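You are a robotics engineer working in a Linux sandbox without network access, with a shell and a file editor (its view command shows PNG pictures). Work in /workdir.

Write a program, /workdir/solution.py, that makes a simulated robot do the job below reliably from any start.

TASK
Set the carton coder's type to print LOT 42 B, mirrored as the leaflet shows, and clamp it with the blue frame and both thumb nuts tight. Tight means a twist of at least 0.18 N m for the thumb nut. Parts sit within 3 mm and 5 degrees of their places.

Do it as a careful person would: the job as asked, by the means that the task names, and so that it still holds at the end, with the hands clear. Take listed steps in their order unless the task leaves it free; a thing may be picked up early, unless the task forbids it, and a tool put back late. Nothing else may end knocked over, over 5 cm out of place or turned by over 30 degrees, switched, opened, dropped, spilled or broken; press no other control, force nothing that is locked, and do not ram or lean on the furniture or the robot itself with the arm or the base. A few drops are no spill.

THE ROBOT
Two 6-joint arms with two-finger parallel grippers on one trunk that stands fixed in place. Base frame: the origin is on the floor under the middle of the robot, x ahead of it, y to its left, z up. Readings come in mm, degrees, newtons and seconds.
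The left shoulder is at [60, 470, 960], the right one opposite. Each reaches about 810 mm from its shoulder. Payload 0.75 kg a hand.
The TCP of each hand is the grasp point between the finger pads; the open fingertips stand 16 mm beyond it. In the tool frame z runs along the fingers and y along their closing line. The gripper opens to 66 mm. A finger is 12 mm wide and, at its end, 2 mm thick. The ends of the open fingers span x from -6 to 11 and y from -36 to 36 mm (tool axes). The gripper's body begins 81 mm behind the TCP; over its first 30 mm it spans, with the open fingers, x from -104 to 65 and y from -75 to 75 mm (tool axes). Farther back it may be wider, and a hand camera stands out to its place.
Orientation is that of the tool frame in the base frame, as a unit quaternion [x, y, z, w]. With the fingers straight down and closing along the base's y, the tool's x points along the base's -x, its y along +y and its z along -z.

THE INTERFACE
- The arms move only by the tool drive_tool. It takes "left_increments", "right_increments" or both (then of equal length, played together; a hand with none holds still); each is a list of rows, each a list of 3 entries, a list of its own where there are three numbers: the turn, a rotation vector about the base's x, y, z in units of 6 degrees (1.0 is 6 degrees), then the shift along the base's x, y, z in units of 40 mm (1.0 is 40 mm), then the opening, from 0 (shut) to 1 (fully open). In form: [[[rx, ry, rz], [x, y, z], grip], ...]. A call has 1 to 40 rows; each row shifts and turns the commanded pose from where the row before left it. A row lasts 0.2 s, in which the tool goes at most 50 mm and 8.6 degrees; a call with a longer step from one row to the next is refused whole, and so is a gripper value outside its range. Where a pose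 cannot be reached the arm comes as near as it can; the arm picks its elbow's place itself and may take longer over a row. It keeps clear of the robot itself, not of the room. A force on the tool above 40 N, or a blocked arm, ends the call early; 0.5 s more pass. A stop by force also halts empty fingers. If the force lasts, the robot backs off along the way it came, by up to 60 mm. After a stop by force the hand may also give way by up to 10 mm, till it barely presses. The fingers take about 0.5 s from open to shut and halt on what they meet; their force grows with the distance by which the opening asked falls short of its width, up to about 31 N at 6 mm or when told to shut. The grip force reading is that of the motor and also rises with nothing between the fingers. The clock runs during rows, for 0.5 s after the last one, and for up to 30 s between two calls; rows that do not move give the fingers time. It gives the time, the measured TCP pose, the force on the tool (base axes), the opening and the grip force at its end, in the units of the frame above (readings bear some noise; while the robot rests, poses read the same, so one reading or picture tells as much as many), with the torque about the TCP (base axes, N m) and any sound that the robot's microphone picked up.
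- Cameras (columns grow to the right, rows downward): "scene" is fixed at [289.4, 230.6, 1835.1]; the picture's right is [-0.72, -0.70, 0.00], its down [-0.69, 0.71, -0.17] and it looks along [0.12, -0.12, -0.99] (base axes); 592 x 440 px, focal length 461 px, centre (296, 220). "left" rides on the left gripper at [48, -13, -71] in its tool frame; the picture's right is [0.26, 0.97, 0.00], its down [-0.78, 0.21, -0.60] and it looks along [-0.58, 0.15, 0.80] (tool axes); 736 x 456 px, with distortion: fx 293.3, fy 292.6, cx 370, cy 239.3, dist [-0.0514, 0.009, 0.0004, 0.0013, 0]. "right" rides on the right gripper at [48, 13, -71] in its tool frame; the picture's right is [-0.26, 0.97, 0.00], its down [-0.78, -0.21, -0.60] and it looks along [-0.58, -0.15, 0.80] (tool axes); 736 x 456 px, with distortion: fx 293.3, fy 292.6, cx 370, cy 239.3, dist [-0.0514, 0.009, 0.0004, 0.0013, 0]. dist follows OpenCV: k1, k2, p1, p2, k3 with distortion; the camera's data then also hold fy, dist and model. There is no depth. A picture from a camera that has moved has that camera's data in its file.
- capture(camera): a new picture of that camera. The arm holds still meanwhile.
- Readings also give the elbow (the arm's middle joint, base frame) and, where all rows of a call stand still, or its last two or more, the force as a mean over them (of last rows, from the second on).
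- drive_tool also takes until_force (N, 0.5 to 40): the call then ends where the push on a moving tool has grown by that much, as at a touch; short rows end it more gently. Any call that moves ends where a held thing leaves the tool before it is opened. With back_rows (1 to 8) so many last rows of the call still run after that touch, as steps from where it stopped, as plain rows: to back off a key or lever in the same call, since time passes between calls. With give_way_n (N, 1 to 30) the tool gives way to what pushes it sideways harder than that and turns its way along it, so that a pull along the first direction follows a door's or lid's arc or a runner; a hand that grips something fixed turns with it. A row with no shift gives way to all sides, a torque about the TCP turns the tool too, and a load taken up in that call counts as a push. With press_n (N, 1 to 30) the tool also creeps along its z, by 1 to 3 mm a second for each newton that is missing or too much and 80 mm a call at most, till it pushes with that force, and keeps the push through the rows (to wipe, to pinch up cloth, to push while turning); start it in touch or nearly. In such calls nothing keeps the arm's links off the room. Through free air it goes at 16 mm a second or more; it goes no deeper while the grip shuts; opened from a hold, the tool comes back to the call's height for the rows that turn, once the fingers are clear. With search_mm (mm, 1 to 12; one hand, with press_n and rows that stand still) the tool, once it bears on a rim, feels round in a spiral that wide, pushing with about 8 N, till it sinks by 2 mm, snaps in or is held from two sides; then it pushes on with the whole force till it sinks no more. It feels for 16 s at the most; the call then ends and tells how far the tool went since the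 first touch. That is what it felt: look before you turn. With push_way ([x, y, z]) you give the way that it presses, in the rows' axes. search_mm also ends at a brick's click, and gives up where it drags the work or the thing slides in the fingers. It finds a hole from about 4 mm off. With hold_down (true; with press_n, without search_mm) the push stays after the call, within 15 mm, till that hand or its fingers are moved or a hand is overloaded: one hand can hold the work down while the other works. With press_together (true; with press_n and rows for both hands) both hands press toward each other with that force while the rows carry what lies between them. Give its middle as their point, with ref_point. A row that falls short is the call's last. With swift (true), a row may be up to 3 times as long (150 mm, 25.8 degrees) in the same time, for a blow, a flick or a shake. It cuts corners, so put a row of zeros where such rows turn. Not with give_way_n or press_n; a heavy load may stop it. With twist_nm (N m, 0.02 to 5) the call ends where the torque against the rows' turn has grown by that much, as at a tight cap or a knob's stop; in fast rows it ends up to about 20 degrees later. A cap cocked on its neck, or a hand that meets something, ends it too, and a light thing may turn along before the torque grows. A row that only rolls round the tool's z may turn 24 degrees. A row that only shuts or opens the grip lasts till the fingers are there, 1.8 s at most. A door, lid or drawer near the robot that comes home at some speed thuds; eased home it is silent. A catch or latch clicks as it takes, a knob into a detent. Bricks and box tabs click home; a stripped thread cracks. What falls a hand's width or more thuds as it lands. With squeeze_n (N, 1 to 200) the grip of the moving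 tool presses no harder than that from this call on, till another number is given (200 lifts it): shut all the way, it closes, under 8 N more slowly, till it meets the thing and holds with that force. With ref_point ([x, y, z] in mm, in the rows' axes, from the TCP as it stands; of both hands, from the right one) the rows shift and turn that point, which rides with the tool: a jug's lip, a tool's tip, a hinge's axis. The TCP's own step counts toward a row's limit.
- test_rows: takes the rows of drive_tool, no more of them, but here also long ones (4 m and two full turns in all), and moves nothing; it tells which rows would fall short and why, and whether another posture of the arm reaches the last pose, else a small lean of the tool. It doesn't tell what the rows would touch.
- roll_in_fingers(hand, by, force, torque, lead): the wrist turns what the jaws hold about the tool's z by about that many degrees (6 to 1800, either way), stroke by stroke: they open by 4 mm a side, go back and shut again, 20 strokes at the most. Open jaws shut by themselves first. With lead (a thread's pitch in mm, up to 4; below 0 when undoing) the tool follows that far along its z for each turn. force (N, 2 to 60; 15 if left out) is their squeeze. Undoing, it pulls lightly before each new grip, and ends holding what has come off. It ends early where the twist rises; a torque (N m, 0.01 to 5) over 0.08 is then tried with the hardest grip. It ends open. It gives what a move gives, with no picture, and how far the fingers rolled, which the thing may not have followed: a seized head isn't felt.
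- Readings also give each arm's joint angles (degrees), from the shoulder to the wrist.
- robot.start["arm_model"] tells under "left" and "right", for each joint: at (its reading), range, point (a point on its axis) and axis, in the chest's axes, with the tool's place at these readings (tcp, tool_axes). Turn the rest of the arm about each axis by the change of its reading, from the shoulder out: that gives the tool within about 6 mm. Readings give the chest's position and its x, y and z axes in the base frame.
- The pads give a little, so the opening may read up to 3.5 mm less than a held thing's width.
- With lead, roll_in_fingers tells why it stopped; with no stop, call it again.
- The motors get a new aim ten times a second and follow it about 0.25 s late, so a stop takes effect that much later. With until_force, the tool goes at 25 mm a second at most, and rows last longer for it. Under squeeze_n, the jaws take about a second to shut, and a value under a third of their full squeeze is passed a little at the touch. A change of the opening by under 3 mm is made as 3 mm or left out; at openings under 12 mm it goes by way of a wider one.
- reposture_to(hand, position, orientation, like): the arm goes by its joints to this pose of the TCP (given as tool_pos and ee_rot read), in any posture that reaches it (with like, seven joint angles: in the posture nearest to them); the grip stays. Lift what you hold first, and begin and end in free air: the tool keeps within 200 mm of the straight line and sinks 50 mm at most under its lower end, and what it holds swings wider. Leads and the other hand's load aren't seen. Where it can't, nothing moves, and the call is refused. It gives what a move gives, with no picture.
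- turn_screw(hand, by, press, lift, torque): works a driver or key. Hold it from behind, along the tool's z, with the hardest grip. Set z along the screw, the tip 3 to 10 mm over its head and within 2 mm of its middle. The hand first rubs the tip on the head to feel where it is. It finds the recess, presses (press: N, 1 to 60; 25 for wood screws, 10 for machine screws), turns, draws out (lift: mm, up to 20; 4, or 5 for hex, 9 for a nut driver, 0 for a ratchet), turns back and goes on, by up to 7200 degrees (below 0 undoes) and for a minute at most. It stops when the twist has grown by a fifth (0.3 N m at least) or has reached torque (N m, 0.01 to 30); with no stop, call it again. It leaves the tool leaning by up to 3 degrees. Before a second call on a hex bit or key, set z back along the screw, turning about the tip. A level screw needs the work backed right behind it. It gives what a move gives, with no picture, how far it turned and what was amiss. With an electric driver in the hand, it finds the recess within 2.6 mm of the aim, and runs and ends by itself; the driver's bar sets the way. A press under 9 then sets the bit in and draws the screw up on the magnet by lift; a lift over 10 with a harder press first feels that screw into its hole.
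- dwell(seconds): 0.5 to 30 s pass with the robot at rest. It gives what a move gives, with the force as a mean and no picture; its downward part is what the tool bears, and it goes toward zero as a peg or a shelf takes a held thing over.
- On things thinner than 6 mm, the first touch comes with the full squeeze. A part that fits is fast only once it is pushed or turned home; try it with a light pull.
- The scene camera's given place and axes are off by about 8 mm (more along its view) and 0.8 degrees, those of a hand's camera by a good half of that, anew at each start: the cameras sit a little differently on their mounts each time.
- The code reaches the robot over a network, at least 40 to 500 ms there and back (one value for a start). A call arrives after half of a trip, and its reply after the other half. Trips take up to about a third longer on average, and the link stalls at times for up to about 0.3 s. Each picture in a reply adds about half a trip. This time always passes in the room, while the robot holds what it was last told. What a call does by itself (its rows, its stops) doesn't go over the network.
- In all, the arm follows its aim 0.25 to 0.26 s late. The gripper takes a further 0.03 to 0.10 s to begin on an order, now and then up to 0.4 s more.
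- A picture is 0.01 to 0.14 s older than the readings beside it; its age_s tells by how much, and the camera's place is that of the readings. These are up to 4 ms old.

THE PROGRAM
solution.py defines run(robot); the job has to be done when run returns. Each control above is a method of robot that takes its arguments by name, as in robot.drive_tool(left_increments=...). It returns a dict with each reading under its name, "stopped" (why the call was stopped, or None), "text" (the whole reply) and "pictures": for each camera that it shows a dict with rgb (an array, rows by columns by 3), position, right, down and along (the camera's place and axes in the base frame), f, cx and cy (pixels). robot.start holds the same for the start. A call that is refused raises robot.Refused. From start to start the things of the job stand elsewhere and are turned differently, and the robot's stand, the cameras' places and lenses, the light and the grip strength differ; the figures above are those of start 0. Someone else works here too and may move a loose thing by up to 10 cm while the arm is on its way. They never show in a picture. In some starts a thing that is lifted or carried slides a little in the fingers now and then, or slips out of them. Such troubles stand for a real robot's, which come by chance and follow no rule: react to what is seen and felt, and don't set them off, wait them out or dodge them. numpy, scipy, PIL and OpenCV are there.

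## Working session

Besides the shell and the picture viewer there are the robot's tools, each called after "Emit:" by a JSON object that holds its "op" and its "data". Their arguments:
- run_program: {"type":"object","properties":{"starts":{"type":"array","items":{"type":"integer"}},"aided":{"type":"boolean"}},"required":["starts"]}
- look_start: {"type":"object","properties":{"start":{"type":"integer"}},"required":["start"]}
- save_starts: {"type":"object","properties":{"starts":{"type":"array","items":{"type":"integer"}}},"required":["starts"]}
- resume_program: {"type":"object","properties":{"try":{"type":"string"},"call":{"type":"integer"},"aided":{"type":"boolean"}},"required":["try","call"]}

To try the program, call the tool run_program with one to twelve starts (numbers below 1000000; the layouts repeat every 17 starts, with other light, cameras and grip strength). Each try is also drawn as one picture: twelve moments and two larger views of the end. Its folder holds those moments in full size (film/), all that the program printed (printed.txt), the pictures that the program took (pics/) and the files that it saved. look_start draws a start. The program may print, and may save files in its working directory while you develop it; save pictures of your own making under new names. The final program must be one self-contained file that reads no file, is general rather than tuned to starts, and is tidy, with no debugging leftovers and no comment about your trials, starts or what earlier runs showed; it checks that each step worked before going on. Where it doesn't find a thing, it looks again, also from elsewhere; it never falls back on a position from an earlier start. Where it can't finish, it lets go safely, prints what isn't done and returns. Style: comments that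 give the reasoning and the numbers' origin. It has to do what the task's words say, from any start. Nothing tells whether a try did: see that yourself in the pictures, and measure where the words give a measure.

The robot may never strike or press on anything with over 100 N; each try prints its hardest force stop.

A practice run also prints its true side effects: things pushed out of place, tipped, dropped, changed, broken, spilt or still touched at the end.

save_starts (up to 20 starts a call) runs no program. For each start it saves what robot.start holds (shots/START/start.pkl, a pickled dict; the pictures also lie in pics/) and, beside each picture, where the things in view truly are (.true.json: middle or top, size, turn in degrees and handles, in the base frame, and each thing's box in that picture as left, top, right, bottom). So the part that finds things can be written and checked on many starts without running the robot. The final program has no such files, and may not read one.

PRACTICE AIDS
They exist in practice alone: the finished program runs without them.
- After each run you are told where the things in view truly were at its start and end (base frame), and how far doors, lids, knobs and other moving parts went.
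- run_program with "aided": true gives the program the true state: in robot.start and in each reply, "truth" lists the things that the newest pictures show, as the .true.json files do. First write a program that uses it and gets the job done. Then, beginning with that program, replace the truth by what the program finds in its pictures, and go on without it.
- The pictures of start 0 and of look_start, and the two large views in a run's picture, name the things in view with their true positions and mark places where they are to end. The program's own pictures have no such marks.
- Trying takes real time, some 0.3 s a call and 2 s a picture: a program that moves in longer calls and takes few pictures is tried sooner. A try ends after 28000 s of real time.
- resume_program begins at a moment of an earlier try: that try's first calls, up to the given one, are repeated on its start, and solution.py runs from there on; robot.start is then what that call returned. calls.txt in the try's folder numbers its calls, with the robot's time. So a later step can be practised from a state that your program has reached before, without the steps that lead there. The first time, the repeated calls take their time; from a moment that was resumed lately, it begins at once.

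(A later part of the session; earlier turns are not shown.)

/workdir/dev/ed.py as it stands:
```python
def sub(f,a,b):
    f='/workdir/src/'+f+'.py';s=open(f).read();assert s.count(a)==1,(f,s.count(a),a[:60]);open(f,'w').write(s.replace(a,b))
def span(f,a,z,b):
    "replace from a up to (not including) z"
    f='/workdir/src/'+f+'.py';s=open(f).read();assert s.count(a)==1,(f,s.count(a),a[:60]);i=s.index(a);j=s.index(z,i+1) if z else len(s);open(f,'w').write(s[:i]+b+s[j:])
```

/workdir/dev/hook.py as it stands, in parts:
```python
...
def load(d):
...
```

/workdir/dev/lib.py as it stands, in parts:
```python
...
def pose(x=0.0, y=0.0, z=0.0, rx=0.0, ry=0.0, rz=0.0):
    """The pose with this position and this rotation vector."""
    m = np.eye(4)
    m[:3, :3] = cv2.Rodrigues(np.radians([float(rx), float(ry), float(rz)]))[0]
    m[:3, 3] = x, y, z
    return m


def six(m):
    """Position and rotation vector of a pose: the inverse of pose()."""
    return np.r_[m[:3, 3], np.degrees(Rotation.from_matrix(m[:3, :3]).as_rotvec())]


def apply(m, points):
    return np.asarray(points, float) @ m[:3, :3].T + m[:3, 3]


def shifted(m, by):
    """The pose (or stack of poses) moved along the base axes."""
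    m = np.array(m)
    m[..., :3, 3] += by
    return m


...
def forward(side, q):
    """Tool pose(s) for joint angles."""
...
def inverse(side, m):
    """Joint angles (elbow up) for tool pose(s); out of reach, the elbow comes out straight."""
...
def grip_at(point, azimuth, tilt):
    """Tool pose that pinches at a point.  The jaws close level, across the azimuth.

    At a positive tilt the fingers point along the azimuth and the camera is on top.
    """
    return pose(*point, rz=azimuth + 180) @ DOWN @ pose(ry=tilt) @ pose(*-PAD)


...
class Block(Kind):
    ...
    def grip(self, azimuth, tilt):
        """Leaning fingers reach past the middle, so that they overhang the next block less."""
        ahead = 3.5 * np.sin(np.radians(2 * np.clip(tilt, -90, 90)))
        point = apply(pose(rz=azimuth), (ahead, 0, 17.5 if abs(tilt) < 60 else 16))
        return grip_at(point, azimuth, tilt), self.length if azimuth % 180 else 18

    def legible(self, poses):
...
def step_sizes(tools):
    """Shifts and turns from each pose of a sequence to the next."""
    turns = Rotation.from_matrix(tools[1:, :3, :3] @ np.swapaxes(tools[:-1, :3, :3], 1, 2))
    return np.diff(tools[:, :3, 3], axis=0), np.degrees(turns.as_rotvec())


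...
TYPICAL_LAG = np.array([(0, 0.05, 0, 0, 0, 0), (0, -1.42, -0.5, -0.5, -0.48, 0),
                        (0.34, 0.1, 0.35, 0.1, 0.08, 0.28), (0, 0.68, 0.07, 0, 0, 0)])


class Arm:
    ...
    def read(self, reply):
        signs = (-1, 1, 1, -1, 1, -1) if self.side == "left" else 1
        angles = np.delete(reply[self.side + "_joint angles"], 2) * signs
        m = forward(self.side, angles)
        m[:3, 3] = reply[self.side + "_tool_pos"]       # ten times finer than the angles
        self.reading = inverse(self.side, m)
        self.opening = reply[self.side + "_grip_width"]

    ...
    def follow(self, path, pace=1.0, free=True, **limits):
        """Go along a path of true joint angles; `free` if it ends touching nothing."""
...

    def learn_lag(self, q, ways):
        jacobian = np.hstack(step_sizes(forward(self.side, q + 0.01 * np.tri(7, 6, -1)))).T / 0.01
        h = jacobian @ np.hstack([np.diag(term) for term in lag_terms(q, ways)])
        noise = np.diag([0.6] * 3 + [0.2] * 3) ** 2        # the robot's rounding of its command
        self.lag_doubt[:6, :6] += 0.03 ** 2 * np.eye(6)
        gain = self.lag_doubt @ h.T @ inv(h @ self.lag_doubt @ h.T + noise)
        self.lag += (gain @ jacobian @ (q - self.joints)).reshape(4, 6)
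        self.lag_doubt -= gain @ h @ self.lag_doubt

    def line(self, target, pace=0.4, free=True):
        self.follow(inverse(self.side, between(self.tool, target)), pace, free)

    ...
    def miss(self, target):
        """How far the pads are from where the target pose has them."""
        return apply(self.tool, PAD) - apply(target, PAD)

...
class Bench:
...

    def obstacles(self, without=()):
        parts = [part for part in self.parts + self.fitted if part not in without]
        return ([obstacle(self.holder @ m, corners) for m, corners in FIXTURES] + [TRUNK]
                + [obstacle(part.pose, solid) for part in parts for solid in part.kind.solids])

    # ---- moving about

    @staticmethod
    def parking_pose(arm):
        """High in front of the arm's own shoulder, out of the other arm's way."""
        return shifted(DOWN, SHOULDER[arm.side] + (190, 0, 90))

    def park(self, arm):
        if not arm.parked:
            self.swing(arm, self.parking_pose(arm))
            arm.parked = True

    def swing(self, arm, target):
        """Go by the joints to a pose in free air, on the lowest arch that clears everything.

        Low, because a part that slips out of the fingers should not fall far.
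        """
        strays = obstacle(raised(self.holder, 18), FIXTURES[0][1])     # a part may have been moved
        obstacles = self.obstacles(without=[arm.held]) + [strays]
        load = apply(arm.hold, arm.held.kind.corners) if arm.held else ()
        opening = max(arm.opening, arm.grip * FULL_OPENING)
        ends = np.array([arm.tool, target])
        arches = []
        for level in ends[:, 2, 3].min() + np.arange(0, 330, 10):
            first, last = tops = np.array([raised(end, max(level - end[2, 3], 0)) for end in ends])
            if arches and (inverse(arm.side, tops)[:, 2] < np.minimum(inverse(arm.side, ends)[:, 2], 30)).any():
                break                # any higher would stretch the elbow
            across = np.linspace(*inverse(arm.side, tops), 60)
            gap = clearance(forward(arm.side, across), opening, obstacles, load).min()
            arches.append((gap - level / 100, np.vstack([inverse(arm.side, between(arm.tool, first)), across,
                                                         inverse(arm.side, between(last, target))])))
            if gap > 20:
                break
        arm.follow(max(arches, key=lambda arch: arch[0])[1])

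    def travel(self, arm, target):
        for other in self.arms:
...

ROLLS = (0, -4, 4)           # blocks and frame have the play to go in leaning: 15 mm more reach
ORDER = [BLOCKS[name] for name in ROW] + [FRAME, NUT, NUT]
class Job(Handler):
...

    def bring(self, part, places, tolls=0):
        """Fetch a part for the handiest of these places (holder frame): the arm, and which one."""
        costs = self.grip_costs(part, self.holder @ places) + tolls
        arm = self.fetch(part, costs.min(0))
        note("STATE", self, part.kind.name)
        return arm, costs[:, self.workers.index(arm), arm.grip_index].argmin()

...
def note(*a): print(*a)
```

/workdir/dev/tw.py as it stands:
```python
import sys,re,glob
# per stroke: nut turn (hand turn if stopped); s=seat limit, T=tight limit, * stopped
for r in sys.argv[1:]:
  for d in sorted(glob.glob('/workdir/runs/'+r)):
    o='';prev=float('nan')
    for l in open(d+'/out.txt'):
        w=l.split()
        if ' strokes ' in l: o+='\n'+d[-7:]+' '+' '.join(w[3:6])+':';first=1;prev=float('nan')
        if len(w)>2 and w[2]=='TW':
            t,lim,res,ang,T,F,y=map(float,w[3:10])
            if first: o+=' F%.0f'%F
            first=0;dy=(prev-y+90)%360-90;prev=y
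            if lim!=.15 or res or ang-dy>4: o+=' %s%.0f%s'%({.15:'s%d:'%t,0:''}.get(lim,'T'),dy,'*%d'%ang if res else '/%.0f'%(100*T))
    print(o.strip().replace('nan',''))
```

```bash
cd /workdir && python3 dev/tw.py '032*' | cut -c1-260
```

```text
_start1 right 0.00 180: F33 s2232:18/18 s2244:14*13 s2257:2*12 5/33 4/40 5/46 9/44 2/31 1/32 1/45 1/40 1/32 T0*11 0/55 1/37 1/37 1/47 0/45 1/31
_start1 right -22.50 60: F33 s2136:18/12 s2208:12/23 s2216:10*9 s2222:1*6 10/34 7/38 5/36 15/46 5/45 6/47 1/18 0/30 1/50 T2*1 1/31 0/16 0/29 0/29 1/15 0/25
start10 right -30.00 45: F33 s2213:6*5 s2225:11*12 12/45 6/58 5/59 1/33 0/28 1/49 1/35 0/25 1/45 T0*1 1/31 0/23 1/38 0/36 1/28 0/30
start10 left -30.00 60: F33 s2155:14*19 s2158:3*3 17/38 12/41 8/39 14/51 6/55 6/54 10/44 1/34 0/29 T0*6 1/52 0/43 1/29 0/57 1/45 1/36
start12 right -30.00 45: F26 s2160:18/13 s2229:8*22 s2231:2*1 5/25 3/24 1/17 3/34 1/31 4/27 1/38 1/31 4/33 T1*22 0/32 1/47 2/41 0/20 0/37 1/39
start12 left -7.50 90: F26 s2136:17/15 s2195:1*11 s2207:2*13 4/28 5/29 5/35 15/37 6/40 6/46 3/21 0/16 0/37 T0*2 4/31 1/23 0/20 0/24 1/22 0/14
start14 right -15.00 90: F23 s2256:14/29 s2258:4*3 s2260:2*2 14/41 1/37 1/31 1/37 1/44 1/41 1/28 0/44 1/36 T0*22 1/20 0/42 1/40 0/20 1/33 0/43
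start14 left 0.00 180: F23 s2184:18/24 s2194:11*10 s2201:3*8 9/33 5/33 5/40 11/34 7/34 1/34 0/36 1/42 1/36 T0*20 0/32 1/48 0/40 0/29 1/37 0/36
start16 right -15.00 90: F33 s2224:15*16 s2227:4*4 15/47 6/46 4/53 3/34 1/29 1/39 1/44 1/35 1/33 T-1*3 2/39 1/34 1/27 1/44 0/43 1/38
start16 left 0.00 180: F33 s2169:10*10 s2175:5*6 12/28 17/31 17/42 16/50 9/55 3/55 1/31 0/37 1/62 T2*1 1/34 1/23 0/44 1/44 0/29 0/34


_start9 right 0.00 180: F27 s2246:10*15 s2249:3*3 8/28 4/22 1/20 7/42 1/39 1/33 1/47 1/43 1/36 T0*15 1/45 0/39 1/35 1/26 0/54 1/34
_start9 left -15.00 60: F27 s2166:7*6 s2169:2*3 13/30 6/35 6/36 15/47 5/51 5/45 0/22 0/30 1/48 T3*1 9/42 0/34 1/24 0/41 1/35 0/30
```

```bash
cd /workdir && ./o 032_start9 'TW|spot|at grip|STATE' 2000 | awk -F'[][ ]' '$2>=233 && $2<=334' ; ./v 032_start9 'v0(2[2-9]|3[0-3])' 6 300
```

```text
[233 505s] hold 2 0.85 [-0.24 -0.09 -0.01] 0.83 [-0.21 -1. -0.35]
[233 505s] entry -25.24 -16.60 -16.60 0.00 False
[235 510s] hold 2 0.93 [0.07 -0.03 -0.08] 0.94 [0.12 -0.73 -0.55]
[235 510s] sight 0.93 126 [-0.04 0.27 -0. -0.55 -0.13 -0.02]
[238 516s] seat [-0.23 0.09 0.31 0.1 -0.05 -0.11] 17.10
[239 518s] seat [-1.97 0.53 0.12 0.11 0.59 0.14] 17.10
[240 520s] pushed [1.23 -0.93 0.04 0.31 0.37 0.24]
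[246 527s] inspect 2 0.97 91 [1.05 -0.45 -0.36 0.1 0.02 0.65] 0.45
[246 527s] plan B left 0 30.00 0.32 0.43 0.17
[249 536s] measure B 0.84 123 [-1.03 -0.62 -1.19 -1.27 0.42 1.73]
[252 541s] shut [-0.88 0.92 0.51] 17.10 18.00
[254 543s] hold B 0.92 [-0.52 -0.03 -0.01] 0.92 [-0.55 -0.29 -0.47]
[254 543s] entry -36.70 -32.70 -32.70 0.00 True
[256 548s] hold B 0.81 [-0.33 0.07 0.01] 0.89 [-0.13 1.03 1.54]
[256 548s] sight 1.00 103 [0.6 0.2 0.51 -0.24 0.11 -0.01]
[259 554s] seat [-1.28 2.3 7.91 0.27 -0.04 -0.12] 17.10
[261 564s] seat [-1.81 1.58 6.58 0.17 0.21 -0.24] 17.20
[263 578s] seat [-1.72 1.08 6.19 -0.12 0.09 0.05] 17.20
[266 597s] seat [-2.75 1.1 5.68 -0.29 0.13 0.09] 17.20
[268 599s] hold B 0.91 [0.33 0.05 0.01] 0.93 [0.48 0.79 1.15]
[268 599s] sight 1.00 103 [0.27 0.22 0.16 -0.55 0.08 0.01]
[271 605s] seat [0.01 0.77 6.87 0.11 -0.17 -0.04] 17.20
[273 615s] seat [-0.08 0.95 6.68 0.21 -0.31 0.14] 17.40
[275 629s] seat [0.02 0.58 5.76 0.06 -0.17 0.06] 17.40
[278 649s] seat [0.34 0.56 4.87 0.08 -0.25 0.23] 17.40
[279 651s] far off [-2.3 1.72 -6.94]
[280 651s] hold B 0.79 [-0.75 0.06 0.02] 0.83 [-0.5 0.66 1.95]
[280 651s] sight 1.00 101 [0.51 0.24 0.3 -0.43 0.07 -0.03]
[284 658s] seat [0.06 2.03 11.11 0.31 -0.56 -0.05] 17.40
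[286 667s] seat [-0.57 -0.11 5.21 -0.13 0. 0.09] 17.40
[288 681s] seat [-0.32 0.73 4.25 0.01 -0.34 0.06] 17.40
[289 683s] seat [0.01 1.11 4.18 0.1 -0.51 -0.16] 17.40
[289 683s] TROUBLE the B does not go into the pocket
[291 690s] put down [2.23 -2.29 4.72]
[314 730s] parts frame 0.90 0, nut 0.90 2, 7 0.77 0, B 0.81 2, 1 0.71 0, A 0.44 97, nut 0.85 4,
[314 730s] plan B left 2 -30.00 2.47 0.58 0.17
[316 739s] measure B 0.78 107 [-0.7 0.41 0.77 0.42 0.8 1.67]
[319 744s] shut [0.68 -0.25 -0.01] 17.20 18.00
[321 746s] hold B 0.62 [-1.04 0.08 -0.01] 0.68 [-1.25 1.18 -0.72]
[321 746s] entry -36.70 -32.70 -32.70 0.00 True
[323 749s] hold B 0.73 [-0.12 0.21 -0.11] 0.84 [-0.28 1.29 -1.06]
[323 749s] sight 0.97 98 [0.22 0.41 0.22 -0.35 0.19 -0.09]
[326 755s] seat [1.45 0.2 2.45 0.36 -0.14 -0.13] 17.20
[327 756s] seat [2.04 0.5 0.76 0.42 -0.14 -0.41] 17.20
[328 758s] pushed [2.59 0.44 0.75 0.09 -0.04 0.18]
[334 767s] inspect B 0.99 109 [4.02 1.01 0.7 -0.58 -1.05 0.07] 0.19
[334 767s] plan frame right 1 7.50 0.02 0.02 0.02
23
```

View /workdir/tmp/a.png

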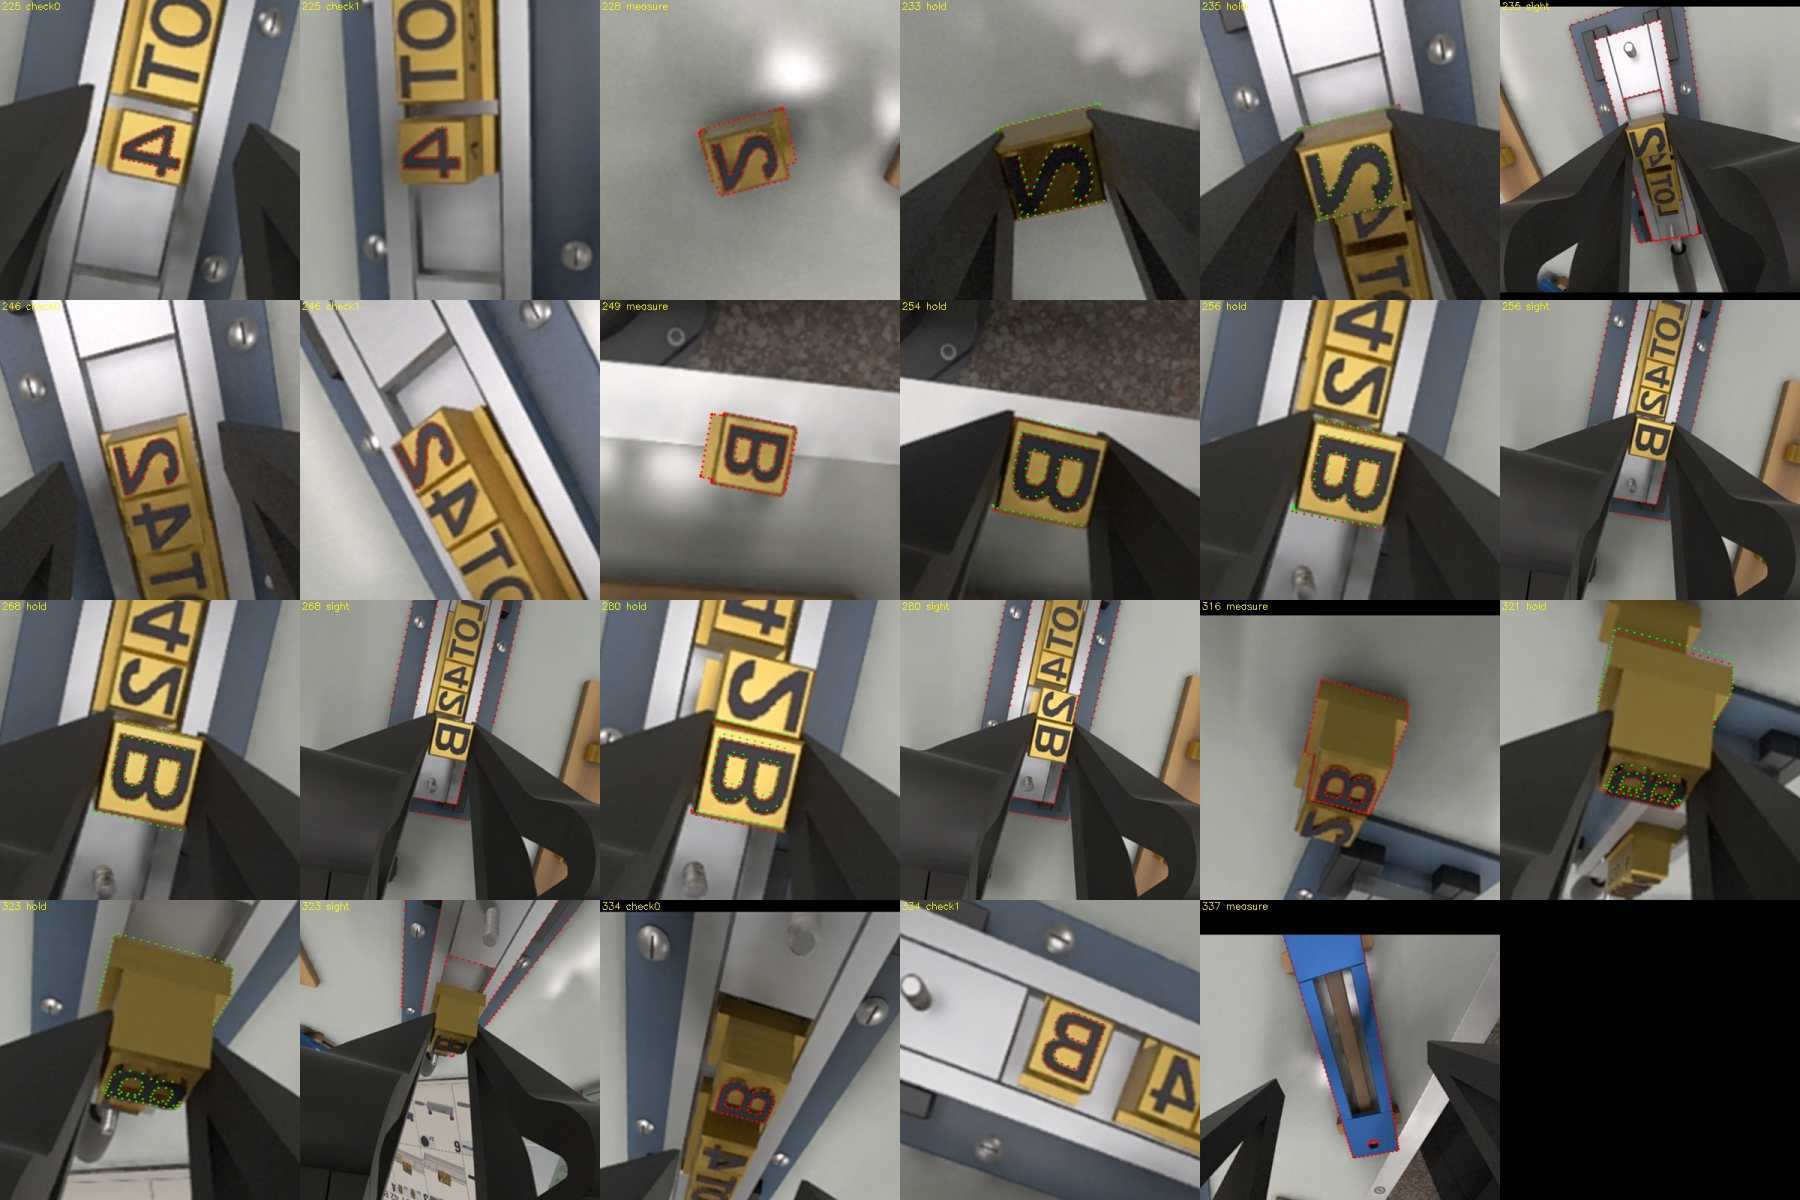

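```bash
cd /workdir && ./o 032_start9 'TW|spot|at grip|STATE' 2000 | awk -F'[][ ]' '$2>=340 && $2<=411' | grep -E 'seat|sight|far'; ./o 032_start3 'TW|at grip|STATE|seat|sight' 2000 | head -48 | tail -30;  ./o 032_start27 'TW|spot|at grip|STATE' 2000 | head -8; grep holder runs/032_start27/out.txt | cut -c1-150
```

```text
[344 795s] sight 1.00 46 [0.11 0.04 0.03 -0.41 -0.01 0.02]
[346 799s] seat [-3.07 2.6 17.65 0.69 1.18 -0.09] 35.10
[348 809s] seat [-2.19 1.04 16.64 0.31 0.87 0.12] 35.10
[350 823s] seat [-2.71 1.05 16.44 0.45 1.01 0.09] 35.10
[353 843s] seat [-0.48 1.01 15.4 0.11 0.37 0.02] 35.10
[355 844s] sight 1.00 42 [0.16 0.15 0.3 -0.01 0.04 0.05]
[357 848s] seat [-0.07 1.39 15.71 0.22 0.15 -0.14] 35.10
[359 858s] seat [-3.01 1.02 16.19 0.28 0.9 -0.15] 35.10
[361 872s] seat [-3.45 0.87 15.96 0.38 0.71 0.24] 35.10
[364 892s] seat [-3.31 1.27 15.87 0.3 0.77 0.1 ] 35.10
[366 894s] sight 1.00 44 [0.14 0.14 0.1 -0.03 0.05 -0. ]
[368 898s] seat [-2.41 1.35 16.5 0.16 0.61 0.06] 35.10
[370 908s] seat [-2.05 1.11 14.7 -0.07 0.38 -0.12] 35.10
[372 922s] seat [-4.81 0.24 14.4 0.19 0.68 0.04] 35.10
[375 941s] seat [-3.11 2.42 13.9 0.16 0.68 -0.36] 35.10
[376 943s] seat [-5.9 3.93 12.84 0.75 1.67 -0.21] 35.10
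[400 988s] sight 1.00 38 [-1.39 1.23 1.5 -0.03 0.18 -0.01]
[402 992s] seat [0.15 0.76 8.97 0.31 0.58 -0.07] 35.10
[403 994s] seat [0.79 -0.29 -2.03 0.15 0.44 -0.07] 35.10
[87 202s] hold LOT 0.96 [-0.01 -0.08 0.01] 0.96 [-0.05 -0.24 -0.05]
[89 206s] put down [-0.43 -1.13 0.81]
[92 210s] plan LOT right 2 15.00 0.11 0.09 0.00
[95 221s] measure LOT 0.92 209 [-0.83 0.61 0.3 -0.04 -1.62 0.22]
[98 226s] shut [0.96 1.11 0.52] 17.40 18.00
[99 228s] far off [-0.85 -2.01 -7.5 ]
[100 228s] hold LOT 0.84 [0.54 -0.06 -0.11] 0.85 [-0.08 0.87 -4.36]
[100 228s] entry 20.90 24.90 24.90 0.00 False
[104 240s] hold LOT 0.44 [0.78 0.25 0.11] 0.84 [1.45 2.98 4.63]
[109 249s] pushed [0.23 -0.01 0.25 0.39 0.63 0.12]
[115 256s] inspect LOT 0.98 202 [0.9 0.27 -0.47 0.22 -0.65 0.05] 0.62
[115 256s] plan 4 left 1 22.50 0.17 2.36 0.00
[118 266s] measure 4 0.99 147 [0.69 -0.25 -1.54 -0.16 -1.6 0.62]
[121 271s] shut [-0.53 -0.87 0.13] 15.00 16.00
[123 273s] hold 4 1.00 [0.77 -0.06 0.12] 1.00 [0.78 -0.2 0.51]
[124 274s] REPLY drive_tool stopped in row 4 (left hand): the held thing left the tool; the commanded pose is now the measured one ['stopped in row 4 (left hand): the hel
[124 274s] TROUBLE the left arm halted: stopped in row 4 (left hand): the held thing left the tool; the commanded pose is now the measured one
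[139 293s] spot [572. 92. 749.] 2 0.90 [576.54 93.39 758.57] 90
[143 301s] spot [453. 58. 749.] B 0.85 [458.07 52.5 762.98] 1
[147 308s] spot [544. 27. 749.] 2 0.83 [547.77 25.48 763.09] 1
[147 308s] spot [463. 105. 749.] nut 0.83 [465.53 104.54 762.61] 0
[147 308s] parts frame 0.92 2, 1 0.82 5, A 0.80 1, 7 0.78 0, nut 0.90 1, B 0.85 1, 2 0.83 0, 4 0.90 90, nut 0.83 0,
[147 308s] plan 4 right 0 -150.00 inf 10.51 0.00
[147 308s] TROUBLE no grip brings the 4 to its place
[157 330s] spot [573. 96. 749.] 4 0.89 [576.64 93.54 758.23] 90
[161 338s] spot [544. 29. 749.] 2 0.86 [547.84 25.59 763.36] 1
[161 338s] spot [455. 59. 749.] B 0.90 [457.72 53.13 763.59] 2
[163 345s] spot [465. 104. 749.] nut 0.85 [465.27 104.5 762.27] 1
[163 345s] parts frame 0.92 2, 1 0.82 5, A 0.80 1, 7 0.78 0, nut 0.90 1, B 0.90 2, 2 0.86 0, 4 0.89 90, nut 0.85 1,
[163 345s] plan 4 right 0 -150.00 inf 10.51 0.00
== /workdir/runs/032_start27
[59 131s] parts frame 0.90 2, 4 0.90 1, 2 0.89 0, B 0.87 0, LOT 0.84 16, A 0.80 1, 7 0.75 0, 1 0.72 0, nut 0.92 3, nut 0.89 1,
[59 131s] plan LOT right 0 -150.00 inf inf inf
[59 131s] TROUBLE no grip brings the LOT to its place
[74 159s] parts frame 0.90 2, 4 0.90 1, 2 0.89 0, B 0.87 0, A 0.80 1, 1 0.72 0, nut 0.89 1, LOT 0.82 15, 7 0.76 0, nut 0.92 3,
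[74 159s] plan LOT right 0 -150.00 inf inf inf
[74 159s] TROUBLE no grip brings the LOT to its place
[89 187s] parts frame 0.90 2, 4 0.90 1, 2 0.89 0, B 0.87 0, A 0.80 1, 1 0.72 0, nut 0.89 1, LOT 0.84 15, 7 0.80 0, nut 0.89 3,
[9 15s] holder right 1.00 174 [ 5.09  4.03  9.63 -2.33 -1.21  0.46] [  1.  46.  43. -20.  88. -99.]
[11 25s] holder right 0.99 189 [ 2.29 -0.61 -0.57  0.38  0.12 -0.37] [-22.  18. 111.  65.  22.  71.]
[14 35s] holder right 0.98 199 [ 1.8  -0.66 -0.79 -0.23 -0.45 -0.41] [   3.   20.  108.  -64.   27. -116.]
[17 46s] holder right 0.94 189 [ 0.23 -0.69  0.04 -0.34  0.89  0.2 ] [-35.  50.  55.  46.  78. 106.]
[19 50s] holder right 0.98 195 [-0.33 -0.13 -0.56  0.12 -0.13  0.06] [  0.  39.  61. -18.  67. 145.]
[21 57s] holder right 0.89 188 [-0.78 -0.77 -1.22 -0.01  1.06  0.42] [ -21.   29.   85.    6.   44. -104.]
[23 60s] holder right 0.98 208 [-0.23 -0.58 -0.23  0.08  0.1  -0.  ] [  4.  44.  76. -53.  57. -55.]
```

View /workdir/runs/032_start3/film.png

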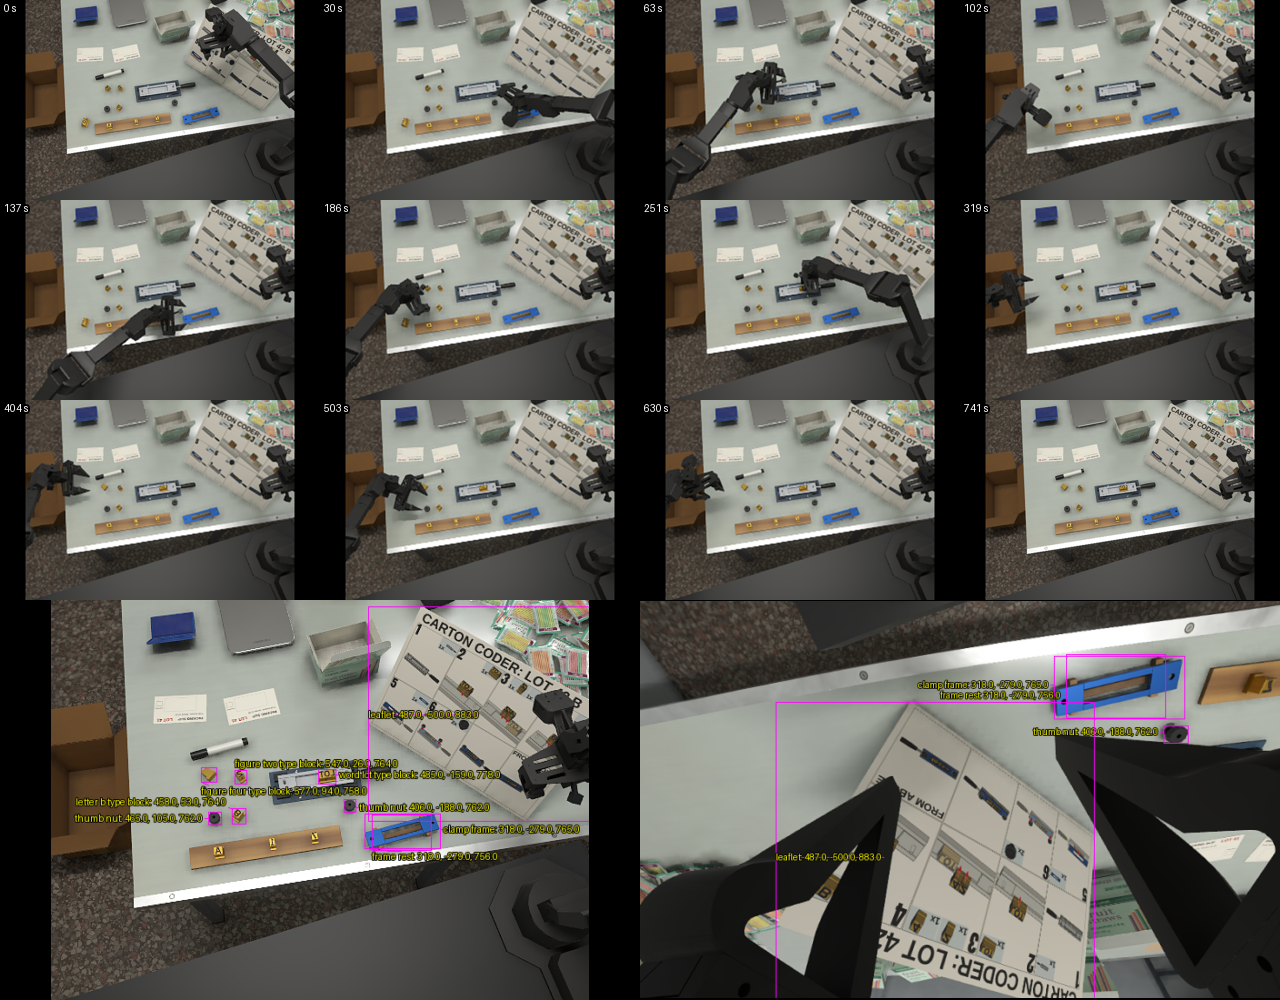

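```bash
cd /workdir && cat > dev/tru.py <<'E'
import sys,glob,pickle,numpy as np
# tru.py RUN a b name... : true holder-local places at each call
d=sorted(glob.glob('/workdir/runs/*'+sys.argv[1]))[-1];a,b=int(sys.argv[2]),int(sys.argv[3])
f=open(d+'/log.pkl','rb');n=-1;H=None;last=None
while n<b:
    try: name,k,r=pickle.load(f)
    except EOFError: break
    n+=1
    if not isinstance(r,dict): continue
    for t in r.get('truth',[]):
        if t['name']=='type holder': H=t
    if n>=a:
        y=np.radians(H['yaw']);R=np.array([[np.cos(y),np.sin(y),0],[-np.sin(y),np.cos(y),0],[0,0,1]])
        o=[(t['name'][:10],(R@(np.array(t['centre'])-H['centre'])+(45,0,22)).round(1).tolist(),(t['yaw']-H['yaw'])%360,t.get('tilt')) for t in r.get('truth',[]) if any(w in t['name'] for w in sys.argv[4:])]
        if o!=last: print(n,name[:5],*o)
        last=o
E
python3 dev/tru.py 032_start9 343 404 'clamp' 'letter b'; python3 -c "
import pickle;m=pickle.load(open('shots/0/start.pkl','rb'))['arm_model']['right'];print([j['range'] for j in (m['joints'] if 'joints' in m else [])] or m)"
```

```text
343 drive ('letter b t', [-29.3, -0.8, 28.0], 0.0, 0) ('clamp fram', [0.0, -2.7, 53.0], 180.0, 0)
345 drive ('letter b t', [-29.3, -0.8, 28.0], 0.0, 0) ('clamp fram', [-2.3, 0.1, 52.0], 181.0, 1)
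346 drive ('letter b t', [-29.3, -0.8, 28.0], 0.0, 0) ('clamp fram', [-3.5, 1.9, 44.0], 180.0, 0)
347 drive ('letter b t', [-29.3, -0.8, 28.0], 0.0, 0) ('clamp fram', [-3.3, -0.0, 43.0], 180.0, 0)
349 drive ('letter b t', [-30.3, -0.9, 28.0], 0.0, 0) ('clamp fram', [-2.5, 2.0, 43.0], 181.0, 0)
350 drive ('letter b t', [-30.3, -0.9, 28.0], 1.0, 0) ('clamp fram', [-3.3, -0.0, 43.0], 180.0, 0)
351 drive ('letter b t', [-31.3, -1.0, 28.0], 1.0, 0) ('clamp fram', [1.7, 0.5, 45.0], 182.0, 0)
352 drive ('letter b t', [-33.3, -1.2, 28.0], 0.0, 0) ('clamp fram', [-2.0, -2.9, 43.0], 181.0, 0)
353 drive ('letter b t', [-33.3, -1.2, 28.0], 0.0, 0) ('clamp fram', [-1.3, 0.2, 42.0], 180.0, 0)
354 drive ('letter b t', [-33.3, -1.2, 28.0], 0.0, 0) ('clamp fram', [-1.3, 0.2, 56.0], 180.0, 0)
356 drive ('letter b t', [-33.3, -1.2, 28.0], 0.0, 0) ('clamp fram', [-0.2, -0.7, 48.0], 180.0, 0)
357 drive ('letter b t', [-33.3, -1.2, 28.0], 0.0, 0) ('clamp fram', [-1.3, 0.2, 42.0], 180.0, 0)
358 drive ('letter b t', [-33.4, -0.2, 28.0], 0.0, 0) ('clamp fram', [-3.3, -0.0, 43.0], 180.0, 0)
360 drive ('letter b t', [-33.4, -0.2, 28.0], 0.0, 0) ('clamp fram', [-2.5, 2.0, 43.0], 181.0, 0)
361 drive ('letter b t', [-33.3, -1.2, 28.0], 1.0, 0) ('clamp fram', [-3.3, -0.0, 43.0], 181.0, 0)
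362 drive ('letter b t', [-33.4, -0.2, 28.0], 1.0, 0) ('clamp fram', [2.8, -0.4, 44.0], 181.0, 0)
363 drive ('letter b t', [-33.3, -1.2, 28.0], 0.0, 0) ('clamp fram', [-2.0, -2.9, 43.0], 181.0, 0)
364 drive ('letter b t', [-33.3, -1.2, 28.0], 0.0, 0) ('clamp fram', [-3.3, -0.0, 43.0], 180.0, 0)
365 drive ('letter b t', [-33.3, -1.2, 28.0], 0.0, 0) ('clamp fram', [-1.3, 0.2, 55.0], 180.0, 0)
367 drive ('letter b t', [-33.3, -1.2, 28.0], 0.0, 0) ('clamp fram', [-1.2, -0.8, 47.0], 180.0, 1)
368 drive ('letter b t', [-33.3, -1.2, 28.0], 0.0, 0) ('clamp fram', [-3.3, -0.0, 43.0], 180.0, 0)
369 drive ('letter b t', [-33.4, -0.2, 28.0], 0.0, 0) ('clamp fram', [-4.3, -0.1, 43.0], 180.0, 0)
371 drive ('letter b t', [-34.4, -0.3, 28.0], 0.0, 0) ('clamp fram', [-4.5, 1.8, 43.0], 181.0, 0)
372 drive ('letter b t', [-33.3, -1.2, 28.0], 1.0, 0) ('clamp fram', [-7.2, -0.5, 43.0], 181.0, 0)
373 drive ('letter b t', [-33.4, -0.2, 28.0], 0.0, 0) ('clamp fram', [-0.3, 0.3, 43.0], 182.0, 0)
374 drive ('letter b t', [-33.3, -1.2, 28.0], 1.0, 0) ('clamp fram', [-4.9, -3.2, 43.0], 181.0, 0)
375 drive ('letter b t', [-33.3, -1.2, 28.0], 0.0, 0) ('clamp fram', [-5.5, 1.7, 43.0], 180.0, 0)
376 drive ('letter b t', [-34.4, -0.3, 28.0], 0.0, 0) ('clamp fram', [-7.6, 2.5, 43.0], 180.0, 0)
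377 drive ('letter b t', [-34.4, -0.3, 28.0], 0.0, 0) ('clamp fram', [46.8, -74.2, 47.0], 180.0, 3)
378 drive ('letter b t', [-34.4, -0.3, 28.0], 0.0, 0) ('clamp fram', [46.8, -74.2, 11.0], 180.0, 2)
379 drive ('letter b t', [-34.4, -0.3, 28.0], 0.0, 0) ('clamp fram', [44.7, -73.4, 12.0], 180.0, 2)
380 drive ('letter b t', [-34.4, -0.3, 28.0], 0.0, 0) ('clamp fram', [44.7, -73.4, 3.0], 180.0, 0)
396 drive ('letter b t', [-34.4, -0.3, 28.0], 0.0, 0) ('clamp fram', [43.8, -74.5, 4.0], 180.0, 0)
397 drive ('letter b t', [-34.4, -0.3, 28.0], 0.0, 0) ('clamp fram', [44.7, -73.4, 34.0], 181.0, 0)
399 drive ('letter b t', [-34.4, -0.3, 28.0], 0.0, 0) ('clamp fram', [1.8, -0.5, 53.0], 180.0, 0)
400 captu ('letter b t', [-34.4, -0.3, 28.0], 0.0, 0) ('clamp fram', [2.9, -1.4, 51.0], 180.0, 1)
401 drive ('letter b t', [-34.4, -0.3, 28.0], 0.0, 0) ('clamp fram', [2.0, -2.5, 46.0], 180.0, 1)
402 drive ('letter b t', [-34.4, -0.3, 28.0], 0.0, 0) ('clamp fram', [-0.2, -0.7, 37.0], 180.0, 0)
403 drive ('letter b t', [-34.4, -0.3, 28.0], 0.0, 0) ('clamp fram', [-0.3, 0.3, 25.0], 180.0, 0)
404 drive ('letter b t', [-34.4, -0.3, 28.0], 0.0, 0) ('clamp fram', [-0.3, 0.3, 30.0], 180.0, 0)
{'at': [60.17, 13.73, 0.0, 71.23, 0.05, 96.37, 59.8], 'range': [[-175.0, 175.0], [-104.0, 70.0], [0.0, 0.0], [2.0, 178.0], [-175.0, 175.0], [-105.0, 126.0], [-175.0, 175.0]], 'point': [[60.0, -470.0, -48.0], [60.0, -470.0, 0.0], [60.0, -470.0, 0.0], [124.2, -358.0, 277.3], [223.3, -185.2, 294.8], [272.8, -98.8, 303.6], [271.5, -100.8, 198.9]], 'axis': [[0.0, 0.0, 1.0], [-0.8675, 0.4974, 0.0], [0.0, 0.0, 0.0], [-0.8675, 0.4974, 0.0], [0.4954, 0.8642, 0.0878], [-0.8676, 0.4973, 0.0009], [-0.0123, -0.0197, -0.9997]], 'slides': [False, False, False, False, False, False, False], 'tcp': [270.4, -102.7, 103.9], 'tool_axes':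 [[-0.9999, -0.0057, 0.0116], [-0.006, 0.9998, -0.0196], [-0.0115, -0.0197, -0.9997]]}
```

```bash
cd /workdir && cat dev/replay.py; cat > tmp/kp.py <<'E'
import sys,glob,pickle;sys.path.insert(0,'/workdir/dev')
import lib,hook,numpy as np
from lib import *
np.set_printoptions(suppress=True,precision=3,linewidth=200)
def go(d):
    # rebuild the command from the rows alone
    f=open(d+'/log.pkl','rb');cmd={'left':None,'right':None};out=[]
    while 1:
        try: name,k,r=pickle.load(f)
        except EOFError: break
        if not isinstance(r,dict) or name in('start','capture'): continue
        if name=='reposture_to':
            s=k['hand'];m=pose(*k['position']);m[:3,:3]=Rotation.from_quat(k['orientation']).as_matrix();cmd[s]=m;prev=None;continue
        s='left' if 'left_increments' in k else 'right'
        if r['stopped'] or cmd[s] is None: cmd[s]=None;continue
        for t,sh,g in k[s+'_increments']:
            cmd[s][:3,:3]=pose(0,0,0,*np.array(t)*6)[:3,:3]@cmd[s][:3,:3];cmd[s][:3,3]+=np.array(sh)*40
        signs = (-1, 1, 1, -1, 1, -1) if s == "left" else 1
        a=np.delete(r[s+"_joint angles"],2)*signs;m=forward(s,a);m[:3,3]=r[s+'_tool_pos'];q=inverse(s,m)
        sh,tu=step_sizes(forward(s,q+0.01*np.tri(7,6,-1)))
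        tau=(sh/np.radians(.01)/1000)@r[s+'_ft_force']+(tu/.01)@r[s+'_wrist_torque']
        cur=(s,inverse(s,cmd[s])-q,tau,q)
        if prev and prev[0]==s and abs(q-prev[3]).max()<6: out.append((cur[1]-prev[1],cur[2]-prev[2]))
        prev=cur
    return np.array(out)
for d in sorted(glob.glob('/workdir/runs/032*')):
    o=go(d);x=np.radians(o[:,0]);y=o[:,1]
    print(d[-8:],len(o),(x*y).sum(0)/(x*x).sum(0),np.array([np.corrcoef(x[:,i],y[:,i])[0,1] for i in range(6)]))
E
python3 tmp/kp.py
```

```text
import sys,os,runpy;sys.path.insert(0,'/workdir/dev')
import hook,glob
def replay(run,stop=1e9,f='/workdir/solution.py'):
    "returns the globals and the stack's locals (by function name) where the replay ended"
    d=sorted(glob.glob(f'/workdir/runs/*{run}'))[-1];os.makedirs('/workdir/tmp/dry',exist_ok=True);os.chdir('/workdir/tmp/dry')
    G={'__name__':'sol','KEEP':[]};exec(compile(open(f or d+'/solution.py').read(),f or d+'/solution.py','exec'),G);L={}
    try: G['run'](hook.Replay(d,stop))
    except hook.End as e:
        tb=(e.__cause__ or e).__traceback__
        while tb: L[tb.tb_frame.f_code.co_name]=tb.tb_frame.f_locals;tb=tb.tb_next
        print('ended',e,list(L)[2:-1])
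    os.chdir('/workdir');return G,L
if __name__=='__main__': replay(sys.argv[1]);print(open('/workdir/tmp/dry/out.txt').read()[-int(sys.argv[2]) if len(sys.argv)>2 else 0:])
2_start1 317 [ -31.101  -99.442 -104.626  -11.76   -97.871   -9.958] [-0.125 -0.493 -0.337 -0.243 -0.423 -0.591]
_start10 382 [-23.48  -85.365 -79.253 -11.297 -50.68   -8.811] [-0.093 -0.346 -0.205 -0.21  -0.253 -0.474]
_start12 331 [-33.962 -76.35  -93.217  -0.678 -33.494  -8.577] [-0.153 -0.283 -0.316 -0.018 -0.203 -0.537]
_start14 270 [ -31.904 -108.374 -145.681   -5.769  -39.752  -13.605] [-0.163 -0.416 -0.445 -0.084 -0.141 -0.565]
_start16 257 [ -47.188  -84.655 -158.193   -1.504  -29.959  -13.565] [-0.227 -0.319 -0.486 -0.033 -0.133 -0.724]
_start27 38 [-155.232  -36.103 -136.398   -5.691  -49.274  -12.423] [-0.806 -0.362 -0.567 -0.059 -0.208 -0.716]
2_start3 56 [  40.049 -107.724 -175.22    25.207 -129.2    -10.284] [ 0.157 -0.716 -0.625  0.171 -0.519 -0.77 ]
2_start9 382 [ -21.008  -96.471 -157.076   -8.397  -52.764  -10.415] [-0.119 -0.452 -0.439 -0.145 -0.214 -0.517]
```

```bash
cd /workdir && cat > dev/seats.py <<'E'
import sys,glob,re,collections
R=collections.defaultdict(list)
for pat in sys.argv[1:]:
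  for d in sorted(glob.glob('/workdir/runs/'+pat)):
    try: L=open(d+'/out.txt').read().split('\n')
    except: continue
    cur=None
    for l in L:
        w=l.split()
        if len(w)<3: continue
        if w[2]=='plan': kind,tilt=w[3],w[6]
        if w[2]=='sight': cur=[];R[kind if kind in('nut','frame','B') else 'block'].append((tilt,cur))
        if w[2]=='seat' and cur is not None: cur.append([float(x) for x in re.findall(r'\[(.*?)\]',l)[1].split()])
for k,v in R.items():
    v=[(t,c) for t,c in v if c]
    print(k,len(v),dict(collections.Counter('fail' if c[-1][2]>{'frame':8.8,'nut':2.8}.get(k,3.9) else len(c)-2 for t,c in v)))
    print('  ',' '.join('%s(%.1f,%.1f)%d'%(t[:-3],c[0][0],c[0][1],len(c)-2) for t,c in v if len(c)>2))
E
python3 dev/seats.py '02[6-9]*' '03*'
```

```text
block 86 {0: 74, 'fail': 1, 1: 11}
   30(-2.4,2.2)1 30(1.9,3.4)1 45(0.8,0.9)1 37(0.8,3.6)1 15(-2.0,3.4)1 37(1.4,1.5)1 22(1.4,3.8)1 15(2.2,3.5)1 22(0.8,0.5)1 15(-1.4,1.5)1 22(2.3,3.9)1
B 31 {2: 2, 0: 16, 1: 10, 'fail': 3}
   -30(1.0,1.9)2 0(-0.2,0.9)1 7(-0.1,1.1)1 15(-0.5,1.3)1 0(0.5,3.0)1 7(-0.5,2.9)1 22(-0.3,3.9)1 37(1.0,0.8)1 15(-0.3,1.1)1 22(-0.0,1.9)1 30(0.1,0.9)2 0(-0.3,0.8)1 30(-1.3,2.3)2 30(0.0,0.8)2 30(0.1,2.0)2
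frame 31 {0: 20, 3: 2, 1: 6, 'fail': 3}
   7(-2.7,3.2)3 15(-3.1,-1.2)1 7(0.1,-1.4)1 15(1.2,-1.9)1 -45(0.9,-2.5)1 30(0.6,-1.3)1 45(-0.8,4.1)1 15(1.9,-0.3)3 7(-3.1,2.6)2 7(-0.1,1.4)2 7(-2.4,1.4)3
nut 56 {0: 25, 3: 4, 2: 7, 1: 8, 'fail': 12}
   15(0.2,3.1)3 37(4.2,-1.6)3 15(1.3,1.1)2 -22(-1.8,-0.3)2 -37(1.3,3.5)1 37(-6.8,5.3)2 37(-5.3,5.2)2 37(-5.8,6.0)2 -37(4.0,-7.7)2 -37(7.1,-2.1)2 -37(5.2,-2.4)2 -37(7.5,2.0)2 -37(4.6,5.2)2 -37(4.8,5.5)2 0(2.2,3.5)2 0(1.7,3.2)2 0(3.1,2.1)2 30(-1.6,4.7)1 22(5.1,2.5)1 30(-1.6,4.3)2 22(3.4,-4.1)1 7(-0.8,4.9)2 30(4.0,1.1)3 30(0.5,-1.6)1 37(-1.1,4.4)2 -7(1.9,1.5)1 30(-3.2,0.7)1 37(1.5,-1.7)1 22(3.3,3.5)3 30(4.2,-2.2)2 -15(2.7,2.6)2
```

```bash
cd /workdir && cp -r src tmp/src_032 && python3 - <<'E'
import sys;sys.path.insert(0,'dev')
from ed import *
sub('d_arm','''        jacobian = np.hstack(step_sizes(forward(self.side, q + 0.01 * np.tri(7, 6, -1)))).T / 0.01
        h = jacobian @''','''        jacobian = self.jacobian(q)
        h = jacobian @''')
sub('d_arm','''    def learn_lag(self, q, ways):
''','''    def jacobian(self, q):
        """The tool's shift and turn for a degree of each joint."""
        return np.hstack(step_sizes(forward(self.side, q + 0.01 * np.tri(7, 6, -1)))).T / 0.01

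    def pressing(self, newtons):
        """What to add to the joint angles to push straight down.

        Merely aiming too deep would also push the hand outward, by half as much.
        """
        levers = np.degrees(self.jacobian(self.joints)[2]) / 1000
        return -np.degrees(newtons * levers / STIFFNESS)

    def learn_lag(self, q, ways):
''')
sub('d_arm','''(0, 0.68, 0.07, 0, 0, 0)])
''','''(0, 0.68, 0.07, 0, 0, 0)])
STIFFNESS = np.array([80, 80, 80, 10, 10, 10])       # N m a radian: torque read against lag
''')
span('g_job','''    @staticmethod
    def seat(''','''    def bring(''','''    @staticmethod
    def seat(arm, goal, depth):
        """Lower the held part by `depth` to its goal; if it lands on a rim, stir it till it drops.

        The arm gives 4 mm a newton, so aiming a few millimetres too deep is a light push.
        The spiral's turns are 0.6 mm apart, which is less than any part's play.
        """
        def tool(x, y, z, yaw=0):
            return shifted(goal @ pose(rz=yaw), (x, y, z)) @ inv(arm.hold)

        arm.line(tool(0, 0, depth + 4), 0.3, free=False)
        arm.line(tool(0, 0, depth - 6), 0.1, free=False)
        for half_turn in range(14):
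            level = (arm.tool @ arm.hold)[2, 3] - goal[2, 3]
            note("seat", six(inv(goal) @ arm.tool @ arm.hold), arm.opening)
            if level < depth / 2:        # from there it drops home, should the fingers hold it up
                arm.line(tool(0, 0, -5), 0.15, free=False)
                note("seat", six(inv(goal) @ arm.tool @ arm.hold), arm.opening)
                return norm(arm.miss(tool(0, 0, 0))[:2]) < 6         # else it went down beside a stud
            level -= 1 + max(depth - level - 1, 0)                   # where it sinks, follow it
            t = half_turn + np.linspace(0, 1, 12)
            spiral = [tool(r * np.cos(a), r * np.sin(a), level, 0.3 * r * np.sin(1.4 * a))
                      for r, a in zip(1 + 0.3 * t, np.pi * t)]
            arm.follow(inverse(arm.side, np.array(spiral)) + arm.pressing(1.2), 0.04, free=False)
        return False

''')
sub('c_parts','''        """Leaning fingers reach past the middle, so that they overhang the next block less."""
        ahead = 3.5 * np.sin(np.radians(2 * np.clip(tilt, -90, 90)))
        point = apply(pose(rz=azimuth), (ahead, 0, 17.5 if abs(tilt) < 60 else 16))
        return grip_at(point, azimuth, tilt), self.length if azimuth % 180 else 18
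''','''        """Leaning fingers reach past the middle, but never toward the end that meets the row."""
        ahead = 3.5 * np.sin(np.radians(2 * np.clip(tilt, -90, 90)))
        x, y, z = apply(pose(rz=azimuth), (ahead, 0, 17.5 if abs(tilt) < 60 else 16))
        if azimuth % 180:
            return grip_at((x, y, z), azimuth, tilt), self.length
        return grip_at((min(x, 0) - 1, y, z), azimuth, tilt), 18
''')
sub('g_job','''ROLLS = (0, -4, 4)           # blocks and frame have the play to go in leaning: 15 mm more reach''','''ROLLS = (0, -4, 4, -8, 8)    # blocks and frame have the play to go in leaning: 30 mm more reach''')
E
cat dev/t_res.py; ls dev; for s in 12 16; do grep STATE runs/032_start$s/out.txt | tr '\n' ' '; echo; done
```

```text
def resumed(robot):
    import hook
    r,n=open('/workdir/tmp/resume.txt').read().split();j=hook.restore(globals(),r,int(n));REC.n=int(n);return j
def run(robot):
    j=resumed(robot);j.work();note('STATE',j)
__pycache__
calls.py
dbg.py
dry.py
ed.py
feas.py
hook.py
kin.py
lib.py
moves.py
replay.py
seats.py
t_nut.py
t_nut2.py
t_nut3.py
t_res.py
t_survey.py
t_tru.py
t_tw.py
tru.py
truth.py
tw.py
vis.py
[86 231s] STATE 0 False [93 244s] STATE LOT [107 266s] STATE 1 False [114 283s] STATE 4 [128 314s] STATE 2 False [135 329s] STATE 2 [151 367s] STATE 3 False [159 380s] STATE B [172 400s] STATE 4 False [194 449s] STATE frame [207 469s] STATE 5 False [214 484s] STATE nut [225 503s] STATE 6 False [520 1199s] STATE 6 False [529 1219s] STATE nut [540 1239s] STATE 7 False [743 1738s] STATE end [] 
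[67 164s] STATE 0 False [76 178s] STATE LOT [90 196s] STATE 1 False [98 208s] STATE 4 [112 227s] STATE 2 False [122 244s] STATE 2 [135 265s] STATE 3 False [142 275s] STATE B [155 292s] STATE 4 False [163 308s] STATE frame [176 329s] STATE 5 False [184 346s] STATE nut [199 384s] STATE 6 False [406 835s] STATE 6 False [414 855s] STATE nut [426 876s] STATE 7 False [581 1247s] STATE end [] 
```

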